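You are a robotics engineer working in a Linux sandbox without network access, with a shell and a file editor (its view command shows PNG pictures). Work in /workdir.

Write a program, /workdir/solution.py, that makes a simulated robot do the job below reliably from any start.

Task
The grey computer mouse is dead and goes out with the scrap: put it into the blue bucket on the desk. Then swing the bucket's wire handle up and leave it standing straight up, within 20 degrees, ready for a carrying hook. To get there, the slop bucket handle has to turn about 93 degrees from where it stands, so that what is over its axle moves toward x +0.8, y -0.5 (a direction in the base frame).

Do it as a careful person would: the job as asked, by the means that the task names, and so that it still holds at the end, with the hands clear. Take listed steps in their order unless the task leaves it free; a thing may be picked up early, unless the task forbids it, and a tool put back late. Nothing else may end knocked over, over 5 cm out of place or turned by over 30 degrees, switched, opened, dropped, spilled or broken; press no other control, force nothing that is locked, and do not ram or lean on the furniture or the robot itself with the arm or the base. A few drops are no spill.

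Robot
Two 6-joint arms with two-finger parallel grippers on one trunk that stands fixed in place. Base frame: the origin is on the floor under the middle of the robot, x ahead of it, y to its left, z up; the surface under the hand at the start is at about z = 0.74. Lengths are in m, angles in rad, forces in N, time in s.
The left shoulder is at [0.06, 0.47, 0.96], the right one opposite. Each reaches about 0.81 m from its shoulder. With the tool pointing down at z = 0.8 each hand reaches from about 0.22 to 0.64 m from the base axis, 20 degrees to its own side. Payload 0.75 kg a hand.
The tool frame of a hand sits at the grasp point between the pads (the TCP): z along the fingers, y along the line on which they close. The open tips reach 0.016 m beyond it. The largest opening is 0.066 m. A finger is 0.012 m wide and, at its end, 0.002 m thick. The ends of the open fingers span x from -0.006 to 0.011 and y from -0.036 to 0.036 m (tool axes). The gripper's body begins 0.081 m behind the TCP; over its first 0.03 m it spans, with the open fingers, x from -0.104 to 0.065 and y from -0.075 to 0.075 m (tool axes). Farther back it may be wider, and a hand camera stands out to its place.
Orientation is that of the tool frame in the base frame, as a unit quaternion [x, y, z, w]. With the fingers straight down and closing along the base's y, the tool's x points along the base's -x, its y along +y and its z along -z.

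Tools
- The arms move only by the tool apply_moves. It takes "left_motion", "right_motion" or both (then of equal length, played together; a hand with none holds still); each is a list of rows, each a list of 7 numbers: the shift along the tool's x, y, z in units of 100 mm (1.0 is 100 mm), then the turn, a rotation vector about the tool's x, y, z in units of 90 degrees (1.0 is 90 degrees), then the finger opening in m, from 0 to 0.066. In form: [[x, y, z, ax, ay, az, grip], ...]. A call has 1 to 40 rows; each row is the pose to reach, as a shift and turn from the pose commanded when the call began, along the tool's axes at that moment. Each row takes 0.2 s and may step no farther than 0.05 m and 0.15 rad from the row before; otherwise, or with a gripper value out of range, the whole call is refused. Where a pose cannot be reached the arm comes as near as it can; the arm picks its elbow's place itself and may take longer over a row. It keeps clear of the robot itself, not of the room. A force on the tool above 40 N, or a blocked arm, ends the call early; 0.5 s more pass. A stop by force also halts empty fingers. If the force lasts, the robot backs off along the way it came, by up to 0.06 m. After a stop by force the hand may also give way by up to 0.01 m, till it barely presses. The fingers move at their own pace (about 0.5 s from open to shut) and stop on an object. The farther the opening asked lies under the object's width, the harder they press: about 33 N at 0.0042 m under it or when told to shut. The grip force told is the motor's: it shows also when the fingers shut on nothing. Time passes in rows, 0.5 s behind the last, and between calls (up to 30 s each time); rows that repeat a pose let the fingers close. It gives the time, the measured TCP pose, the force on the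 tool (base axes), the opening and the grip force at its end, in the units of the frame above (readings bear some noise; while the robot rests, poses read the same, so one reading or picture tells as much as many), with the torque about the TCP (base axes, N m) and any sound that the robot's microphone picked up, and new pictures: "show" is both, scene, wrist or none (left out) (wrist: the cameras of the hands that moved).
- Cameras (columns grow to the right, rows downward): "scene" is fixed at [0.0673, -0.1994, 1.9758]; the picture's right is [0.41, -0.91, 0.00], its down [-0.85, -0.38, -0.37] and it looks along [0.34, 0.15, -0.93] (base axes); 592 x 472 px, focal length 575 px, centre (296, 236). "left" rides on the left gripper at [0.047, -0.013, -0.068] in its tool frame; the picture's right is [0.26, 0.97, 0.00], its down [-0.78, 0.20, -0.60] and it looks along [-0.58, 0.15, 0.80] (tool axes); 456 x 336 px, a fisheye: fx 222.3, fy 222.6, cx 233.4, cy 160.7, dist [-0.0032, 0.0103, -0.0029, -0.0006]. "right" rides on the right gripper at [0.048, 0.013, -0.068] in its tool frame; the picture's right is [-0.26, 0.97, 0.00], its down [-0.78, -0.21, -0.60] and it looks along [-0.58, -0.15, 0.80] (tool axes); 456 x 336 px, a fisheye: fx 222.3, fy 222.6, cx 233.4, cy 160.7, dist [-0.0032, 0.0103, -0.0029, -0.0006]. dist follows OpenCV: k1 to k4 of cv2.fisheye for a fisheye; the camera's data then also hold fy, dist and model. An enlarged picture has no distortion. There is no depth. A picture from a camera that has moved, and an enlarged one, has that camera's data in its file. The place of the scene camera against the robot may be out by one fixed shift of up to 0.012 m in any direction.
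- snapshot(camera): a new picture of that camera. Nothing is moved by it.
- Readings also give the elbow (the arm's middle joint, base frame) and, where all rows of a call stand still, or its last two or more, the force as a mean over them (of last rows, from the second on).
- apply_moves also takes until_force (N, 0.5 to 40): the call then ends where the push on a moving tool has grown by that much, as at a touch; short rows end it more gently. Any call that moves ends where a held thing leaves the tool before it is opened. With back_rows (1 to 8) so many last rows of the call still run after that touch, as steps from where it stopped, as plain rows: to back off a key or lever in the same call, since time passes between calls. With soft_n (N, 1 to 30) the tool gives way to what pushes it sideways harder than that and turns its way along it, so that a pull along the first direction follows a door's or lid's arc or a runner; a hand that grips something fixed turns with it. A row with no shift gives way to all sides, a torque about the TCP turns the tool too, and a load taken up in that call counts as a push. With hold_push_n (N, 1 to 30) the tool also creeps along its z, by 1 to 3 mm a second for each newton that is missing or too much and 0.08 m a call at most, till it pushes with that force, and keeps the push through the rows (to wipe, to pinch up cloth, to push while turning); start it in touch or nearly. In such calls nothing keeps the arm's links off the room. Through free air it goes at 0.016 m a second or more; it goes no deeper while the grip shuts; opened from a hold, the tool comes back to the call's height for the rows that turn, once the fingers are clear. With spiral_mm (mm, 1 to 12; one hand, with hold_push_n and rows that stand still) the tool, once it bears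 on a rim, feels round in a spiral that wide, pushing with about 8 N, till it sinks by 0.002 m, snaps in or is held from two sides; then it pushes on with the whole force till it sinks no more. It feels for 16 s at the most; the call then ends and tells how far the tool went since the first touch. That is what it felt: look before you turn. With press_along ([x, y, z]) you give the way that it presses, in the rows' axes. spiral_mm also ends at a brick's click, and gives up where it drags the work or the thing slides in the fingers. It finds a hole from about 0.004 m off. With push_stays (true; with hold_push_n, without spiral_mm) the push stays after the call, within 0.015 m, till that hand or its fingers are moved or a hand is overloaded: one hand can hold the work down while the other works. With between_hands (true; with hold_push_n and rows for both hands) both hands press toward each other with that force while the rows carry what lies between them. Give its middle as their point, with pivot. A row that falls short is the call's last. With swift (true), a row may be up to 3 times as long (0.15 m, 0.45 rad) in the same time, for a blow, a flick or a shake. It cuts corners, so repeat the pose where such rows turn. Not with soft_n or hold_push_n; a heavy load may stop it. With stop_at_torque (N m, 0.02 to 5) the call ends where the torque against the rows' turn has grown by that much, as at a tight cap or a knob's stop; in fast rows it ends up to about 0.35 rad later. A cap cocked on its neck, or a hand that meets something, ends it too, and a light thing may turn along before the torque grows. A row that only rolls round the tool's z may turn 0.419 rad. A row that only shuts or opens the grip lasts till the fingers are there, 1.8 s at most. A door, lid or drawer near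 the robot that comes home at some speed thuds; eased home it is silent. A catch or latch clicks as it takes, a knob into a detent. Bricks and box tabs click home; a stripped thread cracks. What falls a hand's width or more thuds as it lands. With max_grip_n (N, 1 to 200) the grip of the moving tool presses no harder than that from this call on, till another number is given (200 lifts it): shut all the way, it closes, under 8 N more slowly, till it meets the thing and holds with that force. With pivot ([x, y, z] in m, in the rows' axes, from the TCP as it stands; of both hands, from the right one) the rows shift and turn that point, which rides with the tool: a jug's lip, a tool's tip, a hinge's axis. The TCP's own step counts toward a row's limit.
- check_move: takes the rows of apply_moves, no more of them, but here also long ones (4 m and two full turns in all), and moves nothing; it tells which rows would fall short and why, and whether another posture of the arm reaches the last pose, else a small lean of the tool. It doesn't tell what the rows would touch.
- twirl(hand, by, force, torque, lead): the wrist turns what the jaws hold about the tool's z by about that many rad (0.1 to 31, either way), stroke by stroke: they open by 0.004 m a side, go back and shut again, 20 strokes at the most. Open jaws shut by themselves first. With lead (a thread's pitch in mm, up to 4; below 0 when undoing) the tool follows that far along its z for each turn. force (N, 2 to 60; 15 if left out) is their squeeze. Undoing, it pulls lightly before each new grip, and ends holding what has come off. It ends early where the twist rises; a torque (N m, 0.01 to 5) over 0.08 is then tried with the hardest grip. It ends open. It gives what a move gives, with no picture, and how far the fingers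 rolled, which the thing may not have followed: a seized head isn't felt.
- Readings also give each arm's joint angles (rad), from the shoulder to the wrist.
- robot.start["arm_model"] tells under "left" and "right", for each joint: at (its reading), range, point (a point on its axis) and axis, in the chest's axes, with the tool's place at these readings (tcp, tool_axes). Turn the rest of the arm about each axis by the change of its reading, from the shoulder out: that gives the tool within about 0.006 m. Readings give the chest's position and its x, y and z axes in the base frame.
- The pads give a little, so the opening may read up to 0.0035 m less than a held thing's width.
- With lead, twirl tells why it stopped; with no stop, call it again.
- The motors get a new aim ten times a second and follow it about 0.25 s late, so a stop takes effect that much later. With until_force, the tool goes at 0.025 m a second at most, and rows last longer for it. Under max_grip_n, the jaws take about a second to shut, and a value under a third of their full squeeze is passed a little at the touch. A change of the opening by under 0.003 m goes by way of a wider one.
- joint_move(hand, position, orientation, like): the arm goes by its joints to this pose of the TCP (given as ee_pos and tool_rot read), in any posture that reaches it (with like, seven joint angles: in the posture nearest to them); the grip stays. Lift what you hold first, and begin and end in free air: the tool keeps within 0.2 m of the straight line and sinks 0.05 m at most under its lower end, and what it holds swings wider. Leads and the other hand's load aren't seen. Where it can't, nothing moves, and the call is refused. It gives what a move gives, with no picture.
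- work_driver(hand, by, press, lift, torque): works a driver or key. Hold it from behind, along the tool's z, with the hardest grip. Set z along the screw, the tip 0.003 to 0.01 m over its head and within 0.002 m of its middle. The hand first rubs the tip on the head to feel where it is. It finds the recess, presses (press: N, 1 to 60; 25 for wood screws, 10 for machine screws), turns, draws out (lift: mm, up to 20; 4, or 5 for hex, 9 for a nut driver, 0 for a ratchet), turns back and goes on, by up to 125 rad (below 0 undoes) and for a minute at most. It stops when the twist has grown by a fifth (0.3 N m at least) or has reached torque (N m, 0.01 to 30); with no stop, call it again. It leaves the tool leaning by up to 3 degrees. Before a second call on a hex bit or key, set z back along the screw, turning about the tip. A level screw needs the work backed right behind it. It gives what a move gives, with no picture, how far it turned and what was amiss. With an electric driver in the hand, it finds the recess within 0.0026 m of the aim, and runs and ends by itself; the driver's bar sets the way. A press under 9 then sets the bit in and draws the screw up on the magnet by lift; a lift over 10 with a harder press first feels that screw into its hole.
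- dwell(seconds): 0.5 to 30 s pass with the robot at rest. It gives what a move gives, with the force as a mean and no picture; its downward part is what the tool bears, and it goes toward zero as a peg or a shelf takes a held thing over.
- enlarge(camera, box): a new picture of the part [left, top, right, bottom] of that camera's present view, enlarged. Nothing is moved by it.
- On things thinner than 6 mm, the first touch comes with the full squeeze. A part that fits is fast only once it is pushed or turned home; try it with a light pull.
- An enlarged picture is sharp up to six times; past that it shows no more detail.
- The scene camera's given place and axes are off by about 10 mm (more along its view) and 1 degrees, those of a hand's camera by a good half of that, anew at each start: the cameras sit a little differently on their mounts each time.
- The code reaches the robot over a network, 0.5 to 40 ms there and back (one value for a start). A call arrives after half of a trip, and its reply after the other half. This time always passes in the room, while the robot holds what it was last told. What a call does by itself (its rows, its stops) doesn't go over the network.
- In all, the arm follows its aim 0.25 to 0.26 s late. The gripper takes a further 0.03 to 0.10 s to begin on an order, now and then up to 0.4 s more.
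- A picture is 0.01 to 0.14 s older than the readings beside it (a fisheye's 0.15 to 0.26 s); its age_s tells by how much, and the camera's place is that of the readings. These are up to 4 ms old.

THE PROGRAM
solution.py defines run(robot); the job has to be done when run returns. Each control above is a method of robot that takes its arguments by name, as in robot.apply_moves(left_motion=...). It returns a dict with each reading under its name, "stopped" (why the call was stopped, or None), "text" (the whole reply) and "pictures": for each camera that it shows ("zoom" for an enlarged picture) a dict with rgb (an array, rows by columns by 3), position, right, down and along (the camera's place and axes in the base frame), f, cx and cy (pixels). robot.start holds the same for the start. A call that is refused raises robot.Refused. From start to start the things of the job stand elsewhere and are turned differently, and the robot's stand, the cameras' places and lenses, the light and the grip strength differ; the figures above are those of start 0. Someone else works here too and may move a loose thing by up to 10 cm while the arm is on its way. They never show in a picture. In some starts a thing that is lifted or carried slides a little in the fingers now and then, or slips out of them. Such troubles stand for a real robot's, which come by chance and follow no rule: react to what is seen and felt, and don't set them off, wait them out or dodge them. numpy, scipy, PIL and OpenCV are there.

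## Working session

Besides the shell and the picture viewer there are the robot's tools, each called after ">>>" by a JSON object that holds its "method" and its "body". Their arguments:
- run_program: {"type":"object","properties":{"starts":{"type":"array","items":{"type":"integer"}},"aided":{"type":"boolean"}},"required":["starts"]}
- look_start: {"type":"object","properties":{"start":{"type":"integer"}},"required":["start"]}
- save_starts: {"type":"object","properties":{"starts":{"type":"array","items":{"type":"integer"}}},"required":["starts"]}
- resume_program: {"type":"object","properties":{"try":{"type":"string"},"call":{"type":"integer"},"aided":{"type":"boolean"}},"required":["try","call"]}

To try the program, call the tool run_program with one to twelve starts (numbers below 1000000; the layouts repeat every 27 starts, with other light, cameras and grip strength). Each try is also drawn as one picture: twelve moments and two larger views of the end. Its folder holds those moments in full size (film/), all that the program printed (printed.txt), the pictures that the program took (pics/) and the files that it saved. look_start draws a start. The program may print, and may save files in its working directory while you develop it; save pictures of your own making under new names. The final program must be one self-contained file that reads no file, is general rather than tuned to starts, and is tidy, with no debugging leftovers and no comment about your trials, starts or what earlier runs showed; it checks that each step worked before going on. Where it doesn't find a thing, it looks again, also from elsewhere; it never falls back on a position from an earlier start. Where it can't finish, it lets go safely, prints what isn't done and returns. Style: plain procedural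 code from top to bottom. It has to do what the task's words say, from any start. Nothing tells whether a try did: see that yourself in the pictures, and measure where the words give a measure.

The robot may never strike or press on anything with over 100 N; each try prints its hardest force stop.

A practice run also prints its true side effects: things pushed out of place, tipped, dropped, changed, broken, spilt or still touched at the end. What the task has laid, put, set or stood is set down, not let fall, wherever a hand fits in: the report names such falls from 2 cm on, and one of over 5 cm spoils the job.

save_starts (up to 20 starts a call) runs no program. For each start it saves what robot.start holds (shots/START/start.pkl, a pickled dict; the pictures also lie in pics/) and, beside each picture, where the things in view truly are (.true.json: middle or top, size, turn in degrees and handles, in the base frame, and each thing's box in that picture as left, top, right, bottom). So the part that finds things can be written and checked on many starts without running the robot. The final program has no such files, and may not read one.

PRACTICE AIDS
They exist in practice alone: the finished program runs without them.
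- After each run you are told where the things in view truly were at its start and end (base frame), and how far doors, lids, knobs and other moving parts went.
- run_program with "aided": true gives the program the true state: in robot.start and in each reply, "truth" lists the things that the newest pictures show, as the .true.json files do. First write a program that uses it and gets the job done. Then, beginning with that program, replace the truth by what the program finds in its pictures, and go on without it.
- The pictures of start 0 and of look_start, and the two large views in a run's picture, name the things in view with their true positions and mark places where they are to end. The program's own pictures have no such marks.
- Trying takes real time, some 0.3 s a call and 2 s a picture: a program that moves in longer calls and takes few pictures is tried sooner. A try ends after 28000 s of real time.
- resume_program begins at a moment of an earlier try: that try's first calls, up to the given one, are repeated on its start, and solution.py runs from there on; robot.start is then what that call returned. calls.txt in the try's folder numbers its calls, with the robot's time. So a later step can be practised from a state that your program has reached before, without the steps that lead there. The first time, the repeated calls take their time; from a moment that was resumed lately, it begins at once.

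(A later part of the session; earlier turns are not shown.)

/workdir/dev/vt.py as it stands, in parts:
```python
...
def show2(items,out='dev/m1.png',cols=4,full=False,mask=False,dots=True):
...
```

```bash
cd /workdir && cp dev/solution_v9.py solution.py; grep -E "  s[0-9]+ (right|left)|plan_" runs/052_*/trace.txt | cut -c1-200 | head -50
```

```text
   plan_pick right tilt -25 side -0.1 room 0.034 [ 0.381 -0.165] from [ 0.469 -0.411 -0.486]
   s18 right right ok [0.78, 0.78, 0.78, 0.78, 'n178/272'] [-0.002  0.    -0.005  0.     0.002  0.008] 1.6s
   s19 right bucket ?? MISS [] [0.437 0.089 2.592] err [-0.02  -0.007  0.009] 0.0s
   s22 right mouse ?? MISS [0.21, 0.18, 0.17, 0.16, 'n228/228'] [ 0.469 -0.412  0.761 -0.486  0.009] err [-0.019 -0.01  -0.001  0.003  0.009] 0.6s
   s23 right mouse ?? MISS [0.21, 0.21, 0.2, 0.2, 'n228/228'] [ 0.469 -0.412  0.761 -0.486  0.009] err [-0.019 -0.01  -0.001  0.003  0.009] 4.8s
   plan_pick right tilt -25 side -0.0 room 0.034 [ 0.379 -0.165] from [ 0.468 -0.41  -0.485]
   s34 right bucket ?? MISS [] [0.436 0.089 2.574] err [-0.021 -0.007 -0.009] 0.0s
   s37 right mouse ?? MISS [0.21, 0.18, 0.18, 0.18, 'n227/227'] [ 0.467 -0.411  0.761 -0.485  0.009] err [-0.021 -0.009 -0.001  0.004  0.009] 0.6s
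   s38 right mouse ?? MISS [0.21, 0.2, 0.19, 0.18, 'n227/227'] [ 0.467 -0.411  0.761 -0.485  0.009] err [-0.021 -0.009 -0.001  0.004  0.009] 4.9s
   plan_pick right tilt -29 side -0.0 room 0.033 [ 0.381 -0.161] from [ 0.468 -0.41  -0.485]
   s49 right bucket ?? MISS [] [0.436 0.09  2.596] err [-0.021 -0.006  0.013] 0.0s
   s52 right mouse ?? MISS [0.2, 0.19, 0.18, 0.18, 'n228/228'] [ 0.468 -0.41   0.761 -0.484  0.009] err [-0.02  -0.008 -0.001  0.004  0.009] 0.6s
   s53 right mouse ?? MISS [0.25, 0.2, 0.17, 0.17, 'n188/188'] [ 0.468 -0.41   0.761 -0.484  0.009] err [-0.02  -0.008 -0.001  0.004  0.009] 4.3s
   plan_pick right tilt -24 side -0.5 room 0.034 [ 0.379 -0.164] from [ 0.467 -0.409 -0.484]
   s64 right bucket ?? MISS [] [0.435 0.09  2.578] err [-0.022 -0.006 -0.006] 0.0s
   s67 right mouse ok [0.56, 0.2, 0.18, 0.15, 'n191/191'] [ 0.476 -0.405  0.761 -0.483  0.012] err [-0.012 -0.003 -0.001  0.006  0.012] 0.6s
   s70 right mouse ok [0.61, 0.61, 0.61, 0.61, 'n177/177'] [ 0.479 -0.403  0.761 -0.483  0.01 ] err [-0.009 -0.001 -0.001  0.006  0.01 ] 0.6s
   s73 right mouse ok [0.59, 0.59, 0.59, 0.59, 'n170/170'] [ 0.48  -0.403  0.761 -0.482  0.009] err [-0.008 -0.001 -0.001  0.006  0.009] 0.6s
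   s77 right mouse ok [0.58, 0.58, 0.58, 0.58, 'n203/203'] [ 0.382 -0.162  0.76   2.415  0.005] err [-0.007 -0.004 -0.002 -0.011  0.005] 0.6s
   plan_pick left tilt 40 side -0.6 room 0.026 None from [ 0.382 -0.162  2.415]
   s85 left left ok [0.75, 0.75, 0.74, 0.74, 'n178/272'] [-0.    -0.002  0.007 -0.002 -0.002  0.003] 1.6s
   s86 left bucket ok [0.25, 0.25, 'n19/143'] [0.447 0.096 2.581] err [-0.01  -0.    -0.002] 0.1s
   s89 left mouse ok [0.49, 0.49, 0.48, 0.48, 'n224/224'] [ 0.383 -0.153  0.762  2.431  0.013] err [-0.006  0.005 -0.     0.005  0.013] 0.6s
   s92 left mouse ok [0.45, 0.45, 0.42, 0.27, 'n197/197'] [ 0.383 -0.153  0.762  2.432  0.017] err [-0.006  0.005 -0.     0.006  0.017] 0.6s
   s95 left mouse ok [0.48, 0.48, 0.48, 0.45, 'n178/178'] [ 0.384 -0.155  0.762  2.431  0.022] err [-0.005  0.003 -0.     0.005  0.022] 0.5s
   s96 left mouse ok [0.53, 0.53, 0.52, 0.5, 'n118/181'] [ 0.382 -0.153  0.791  2.424  0.029] err [-0.002  0.002 -0.     0.015  0.029] 0.3s
   plan_entry 0.020 pitch 30 0.4s
   s99 left mouse ok [0.55, 0.53, 0.53, 0.41, 'n116/186'] [0.445 0.046 1.075 2.805 0.555] err [-0.004 -0.002 -0.001 -0.162 -0.021] 0.3s
   s100 left bucket ?? MISS [0.27, 0.27, 0.27, 0.27, 'n39/117'] [0.45  0.095 2.582] err [-0.007 -0.001 -0.001] 0.2s
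   plan_entry 0.020 pitch 34 0.4s
   s104 left mouse ok [0.64, 0.64, 0.64, 0.64, 'n202/202'] [ 0.477  0.091  0.766 -3.117  0.003] err [-0.011 -0.003  0.003  0.007  0.003] 0.6s
   plan_lift 0.025 left [ 6 37 13 -1] 4.7s
   s111 left bucket ok [0.5, 0.5, 'n118/185'] [0.446 0.095 2.597] err [-0.011 -0.001  0.014] 0.1s
   s112 left handle ok [0.51, 0.51, 'n129/194'] [0.005] err [0.057] 0.1s
   s113 left bucket ok [0.54, 0.54, 'n108/187'] [0.452 0.098 2.591] err [-0.005  0.002  0.007] 0.1s
   s114 left handle ok [0.6, 0.6, 0.59, 'n196/297'] [-0.015] err [0.037] 0.1s
   s115 left bucket ok [0.64, 0.64, 'n117/181'] [0.453 0.097 2.593] err [-0.006  0.002  0.009] 0.1s
   s116 left handle ok [0.51, 0.49, 0.24, 0.24, 'n113/274'] [0.281] err [0.032] 0.2s
   s117 left bucket ok [0.6, 0.6, 'n73/119'] [0.455 0.096 2.602] err [-0.027  0.013  0.002] 0.1s
   s118 left handle ok [0.45, 0.3, 0.21, 0.2, 'n139/276'] [0.774] err [0.102] 0.2s
   s119 left bucket ok [0.49, 0.49, 'n45/117'] [0.456 0.092 2.599] err [-0.026  0.009 -0.001] 0.1s
   s120 left handle ok [0.42, 0.4, 0.31, 0.22, 'n157/295'] [1.301] err [0.087] 0.2s
   s121 left bucket ok [0.33, 0.33, 'n37/117'] [0.458 0.092 2.59 ] err [-0.024  0.009 -0.01 ] 0.1s
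   s122 left handle ok [0.45, 0.44, 0.4, 0.4, 'n140/315'] [1.518] err [0.098] 0.2s
   s123 left bucket ok [0.37, 0.37, 'n38/117'] [0.461 0.089 2.578] err [-0.021  0.006 -0.022] 0.1s
   s124 left handle ok [0.52, 0.5, 0.49, 0.25, 'n145/312'] [1.538] err [0.071] 0.3s
```

```bash
cd /workdir && sed -n '/plan_lift/,$p' runs/052_*/trace.txt | cut -c1-220 | head -50; sed -n '/def pushing_pose/,/^def plan_lookout/p' dev/parts/28_plan.py | head -90; python - <<'EOF'
exec(open('dev/vt.py').read())
show2([('52',[22,52,67,114,116,118,120,122])],full=True)
EOF
```

```text
   plan_lift 0.025 left [ 6 37 13 -1] 4.7s
#162 299.0 swing_handle>scoop>travel>follow  l 20 [0.352 0.333 1.064] F [0 0 5] w 0.0659 
      dq [ 2 -4  3  5 -9 -5] lead [-5  7  3 -1  5  0] mm [1 0 1] lev 0.27
   s108 scene bucket ok [0.55, 0.55, 0.55, 0.54, 'n152/152'] [0.45  0.095 2.596] err [-0.007 -0.001  0.013] 0.2s
#165 302.6 swing_handle>scoop>travel>follow  l 9 [0.298 0.202 1.046] F [ 0 -1  7] w 0.0659 
      dq [-2 -5  3  3  4 -8] lead [-1  8  3  1 -8  3] mm [0 1 1] lev 0.30
   s109 scene bucket ok [0.54, 0.54, 0.54, 0.54, 'n151/151'] [0.45  0.095 2.596] err [-0.007 -0.001  0.013] 0.2s
#168 305.4 swing_handle>scoop>travel>follow  l 5 [0.265 0.16  1.037] F [0 2 3] w 0.0659 
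      dq [1 2 3 7 2 1] lead [-4  1  3 -3 -6  4] mm [ 1  1 -1] lev 0.30
   s110 scene bucket ok [0.55, 0.54, 0.54, 0.54, 'n151/151'] [0.45  0.095 2.596] err [-0.007 -0.001  0.013] 0.2s
   s111 left bucket ok [0.5, 0.5, 'n118/185'] [0.446 0.095 2.597] err [-0.011 -0.001  0.014] 0.1s
   s112 left handle ok [0.51, 0.51, 'n129/194'] [0.005] err [0.057] 0.1s
#173 310.5 swing_handle>scoop>glide  l 10 [0.321 0.156 0.986] F [-6 10  1] w 0.0659 
      dq [ -1  -2   8   7   3 -13] lead [  4   6 -13  -2  -6   8] mm [ 0  2 -1] lev 0.33
   s113 left bucket ok [0.54, 0.54, 'n108/187'] [0.452 0.098 2.591] err [-0.005  0.002  0.007] 0.1s
   s114 left handle ok [0.6, 0.6, 0.59, 'n196/297'] [-0.015] err [0.037] 0.1s
#176 313.1 swing_handle>scoop>glide  l 4 [0.329 0.153 0.987] F [-6 11 -1] w 0.0659 
      dq [ 0  3 -1  0 -7  1] lead [ 3  0 -5 -4  3  4] mm [ 0 -1 -1] lev 0.34
#177 316.0 swing_handle>scoop>glide  l 12 [0.334 0.155 1.053] F [ -2   0 -10] w 0.0659 
      dq [-1 -3 11 -4  0  5] lead [  4 -20 -16   1   4  -1] mm [-1  2 -3] lev 0.34
   s115 left bucket ok [0.64, 0.64, 'n117/181'] [0.453 0.097 2.593] err [-0.006  0.002  0.009] 0.1s
   s116 left handle ok [0.51, 0.49, 0.24, 0.24, 'n113/274'] [0.281] err [0.032] 0.2s
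#180 319.9 swing_handle>sweep>glide  l 10 [0.382 0.125 1.103] F [-9 13 -6] w 0.0659 
      dq [ 3  3 -4 -6  3  7] lead [ 0  0 -1  1  2 -3] mm [ 1  0 -1] lev 0.39
   s117 left bucket ok [0.6, 0.6, 'n73/119'] [0.455 0.096 2.602] err [-0.027  0.013  0.002] 0.1s
   s118 left handle ok [0.45, 0.3, 0.21, 0.2, 'n139/276'] [0.774] err [0.102] 0.2s
#183 323.7 swing_handle>sweep>glide  l 10 [0.443 0.091 1.142] F [-10  16  -9] w 0.0659 
      dq [ 4 -4  5  0 -6  1] lead [  0   7 -13  -3   8   3] mm [1 1 1] lev 0.45
   s119 left bucket ok [0.49, 0.49, 'n45/117'] [0.456 0.092 2.599] err [-0.026  0.009 -0.001] 0.1s
   s120 left handle ok [0.42, 0.4, 0.31, 0.22, 'n157/295'] [1.301] err [0.087] 0.2s
#186 327.4 swing_handle>true_up>glide  l 9 [0.473 0.072 1.144] F [-14  16 -10] w 0.0659 
      dq [ -3   5 -14  -2   7  -1] lead [  6  -3   7  -3 -12   5] mm [-1 -2  2] lev 0.48
   s121 left bucket ok [0.33, 0.33, 'n37/117'] [0.458 0.092 2.59 ] err [-0.024  0.009 -0.01 ] 0.1s
   s122 left handle ok [0.45, 0.44, 0.4, 0.4, 'n140/315'] [1.518] err [0.098] 0.2s
#189 330.1 swing_handle>true_up>glide  l 4 [0.48  0.069 1.143] F [-13  18 -12] w 0.0659 
      dq [  1   5 -12  -3   8   3] lead [ 2 -2  5 -1 -4  1] mm [1 0 1] lev 0.49
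   s123 left bucket ok [0.37, 0.37, 'n38/117'] [0.461 0.089 2.578] err [-0.021  0.006 -0.022] 0.1s
   s124 left handle ok [0.52, 0.5, 0.49, 0.25, 'n145/312'] [1.538] err [0.071] 0.3s
#192 333.1 swing_handle>glide  l 6 [0.464 0.072 1.125] F [ 14 -20   7] w 0.0659 
      dq [  0  10 -13  -6   7   5] lead [ -3 -39  19   9 -13 -11] mm [ 1 -2 -2] lev 0.48
#193 335.1 swing_handle>back_off><genexpr>>glide  l 7 [0.423 0.082 1.164] F [  9 -13   2] w 0.0659 
      dq [ -3   2  11  11  -8 -16] lead [  0 -35  -5  -7  12  10] mm [ 0 -1 -4] lev 0.44
   s125 scene bucket ok [0.65, 0.65, 0.65, 0.64, 'n95/159'] [0.472 0.083 2.576] err [-0.01  -0.    -0.024] 0.2s
#196 342.7 survey>park>travel>follow  l 29 [0.217 0.565 1.137] F [7 2 6] w 0.0659 
      dq [ 26   7   7 -26  -9  18] lead [-24 -17  -1  20  12 -24] mm [ 2  1 -3] lev 0.15
   s126 scene bucket ok [0.61, 0.6, 0.6, 0.6, 'n159/159'] [0.472 0.083 2.577] err [-0.01  -0.    -0.023] 0.3s
   s127 scene handle ok [0.7, 0.7, 'n112/125'] [1.471] err [0.003] 0.1s
def pushing_pose(world, lift, v, across=0.0):
    """The tool's pose with the handle at this lift lying on the lower finger (across 0), the upper one (1) or between.

    The handle does not slide up a steeply tilted pad, so there it stays near the fingertip."""
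    wire, axes = lifting_axes(world, lift, v)
    slack = OPEN - 2 * girth(v)[..., 0] - 0.024 * np.abs(np.sin(v[..., 3]))
    depth = np.interp(v[..., 1], [0.0, 0.4], [0.022, 0.011]) / np.cos(v[..., 2]) ** 0.7
    seat = np.stack([0.0025 + 0 * slack, np.sign(np.cos(v[..., 3])) * slack * (across - 0.5), 0.015 - depth], -1)
    return chain((frame(world, "handle")[0] + WIRE_RADIUS * wire[..., 0], axes), (-seat, np.eye(3)))


def sweep_pose(world, low, high, share):
    """The tool's pose from where the handle has cleared the rim (share 0) to upright (1), between two stances."""
    first = np.arcsin((0.32 + 0.1 * low[..., 1]) / np.maximum(np.cos(low[..., 0]), 0.55))
    low = low - np.multiply.outer(np.clip(low[..., 1], 0, first), [0, 1, 0, 0])
    return pushing_pose(world, first + share * (np.pi / 2 - first), low + share * (high - low))


def plan_lift(world):
    """How well the handle can be swung up, by which hand, and that hand's low and high stances."""
    def stances(v):
        return v[..., :4], v[..., [0, 4, 5, 6]]

    plans = []
    for hand, twist, (arc, spread) in product(HANDS, (0, np.pi), ((0.0, 0.22), (0.78, 0.33), (-0.78, 0.33))):
        def worth(v):
            poses = [scoop_pose(world, v, rise) for rise in (0.0, 1.0)]
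            poses += [sweep_pose(world, *stances(v), share) for share in np.linspace(0, 1, 6)]
            q = np.array([posture(hand, *pose) for pose in (backed(poses[0], STAND_OFF), *poses, backed(poses[-1], 0.06))])
            q[:, joint_room(q).min(0) < 0.06] = np.nan
            gap = clearance(world, hand, q, touch=["bucket"], skip=["handle", "mouse"])
            awkward = (v - [0, 0.5, 0, twist, -0.2, 0, twist]) ** 2 @ [0.02, 0.02, 0.006, 0.06, 0.004, 0.004, 0.02]
            thin = 1.5 * (GRIP_THICK - girth(v)[:, 0])
            return (np.minimum(gap, 0.03) + 0.6 * ease(q)).min(0) - awkward - thin - 0.004 * np.sum(np.diff(q, axis=0) ** 2, (0, 2))

        best, v = optimum(worth, np.array([arc, 0.35, 0, twist, -0.45, 0, twist]), np.array([spread, 0.55, 1.05, 0.3, 0.55, 1.1, 0.5]),
                          first=3000, rounds=7, count=150)
        plans.append((best, hand, *stances(v)))
    return max(plans, key=lambda plan: plan[0])


def plan_lookout(world, point):
```

View /workdir/dev/m1.png

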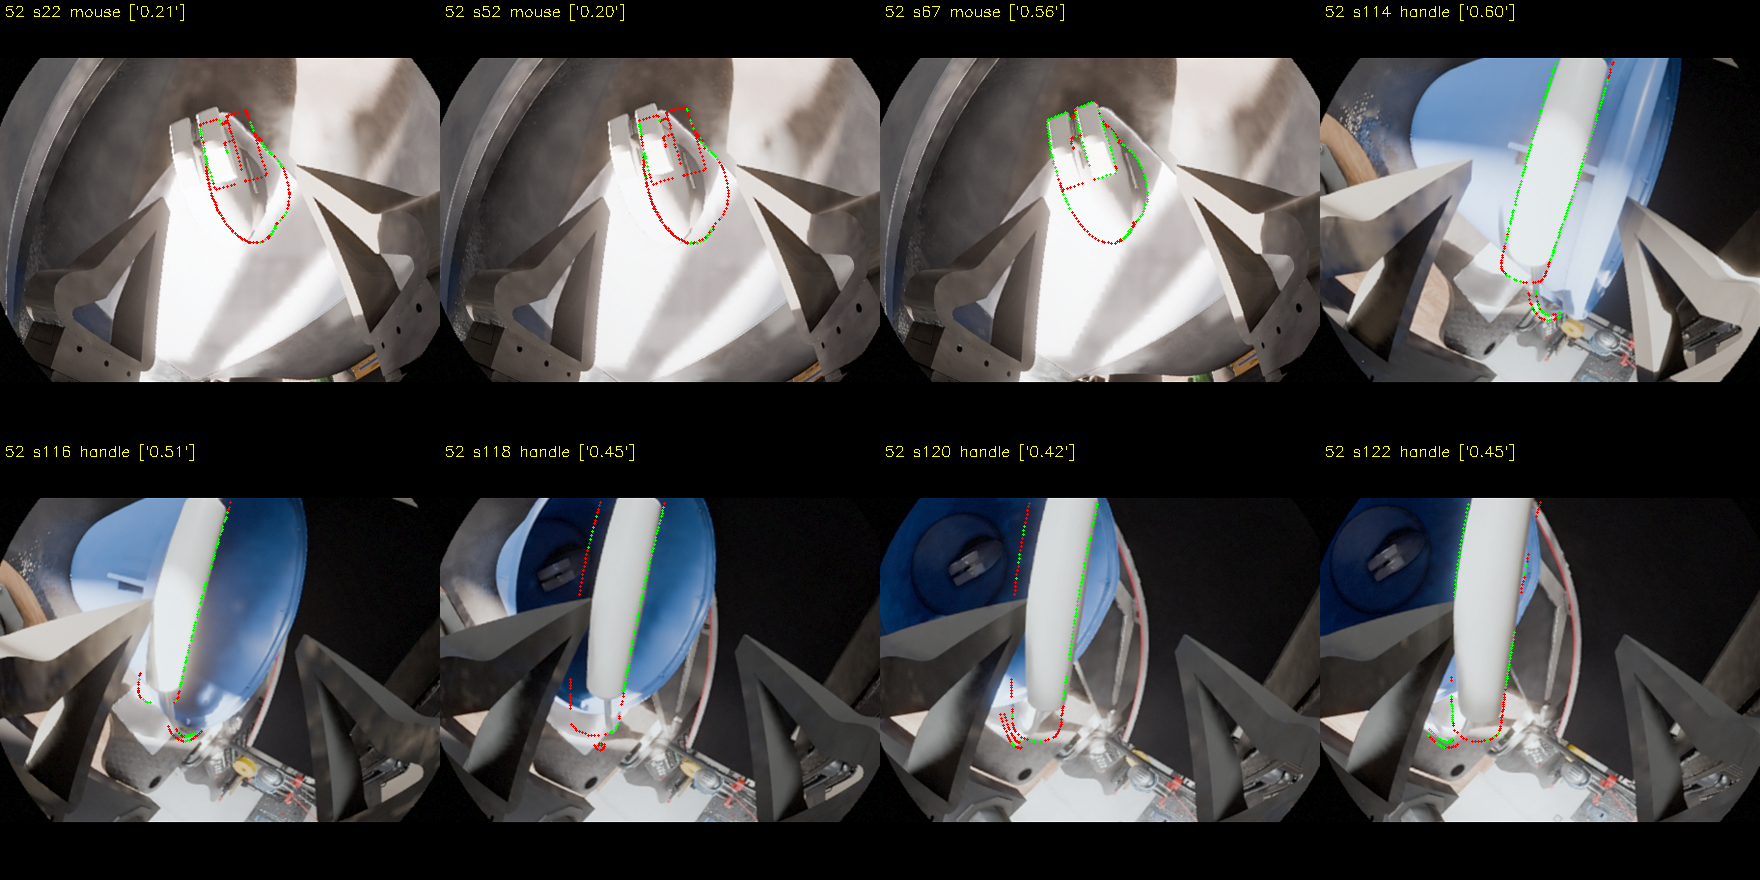

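```bash
cd /workdir && cmp solution.py dev/solution_v9.py && echo same; wc -l solution.py; ls dev/parts
```

```text
same
1721 solution.py
10_head.py
20_room.py
22_looks.py
24_belief.py
26_clear.py
28_plan.py
30_motion.py
40_sight.py
45_find.py
50_job.py
```

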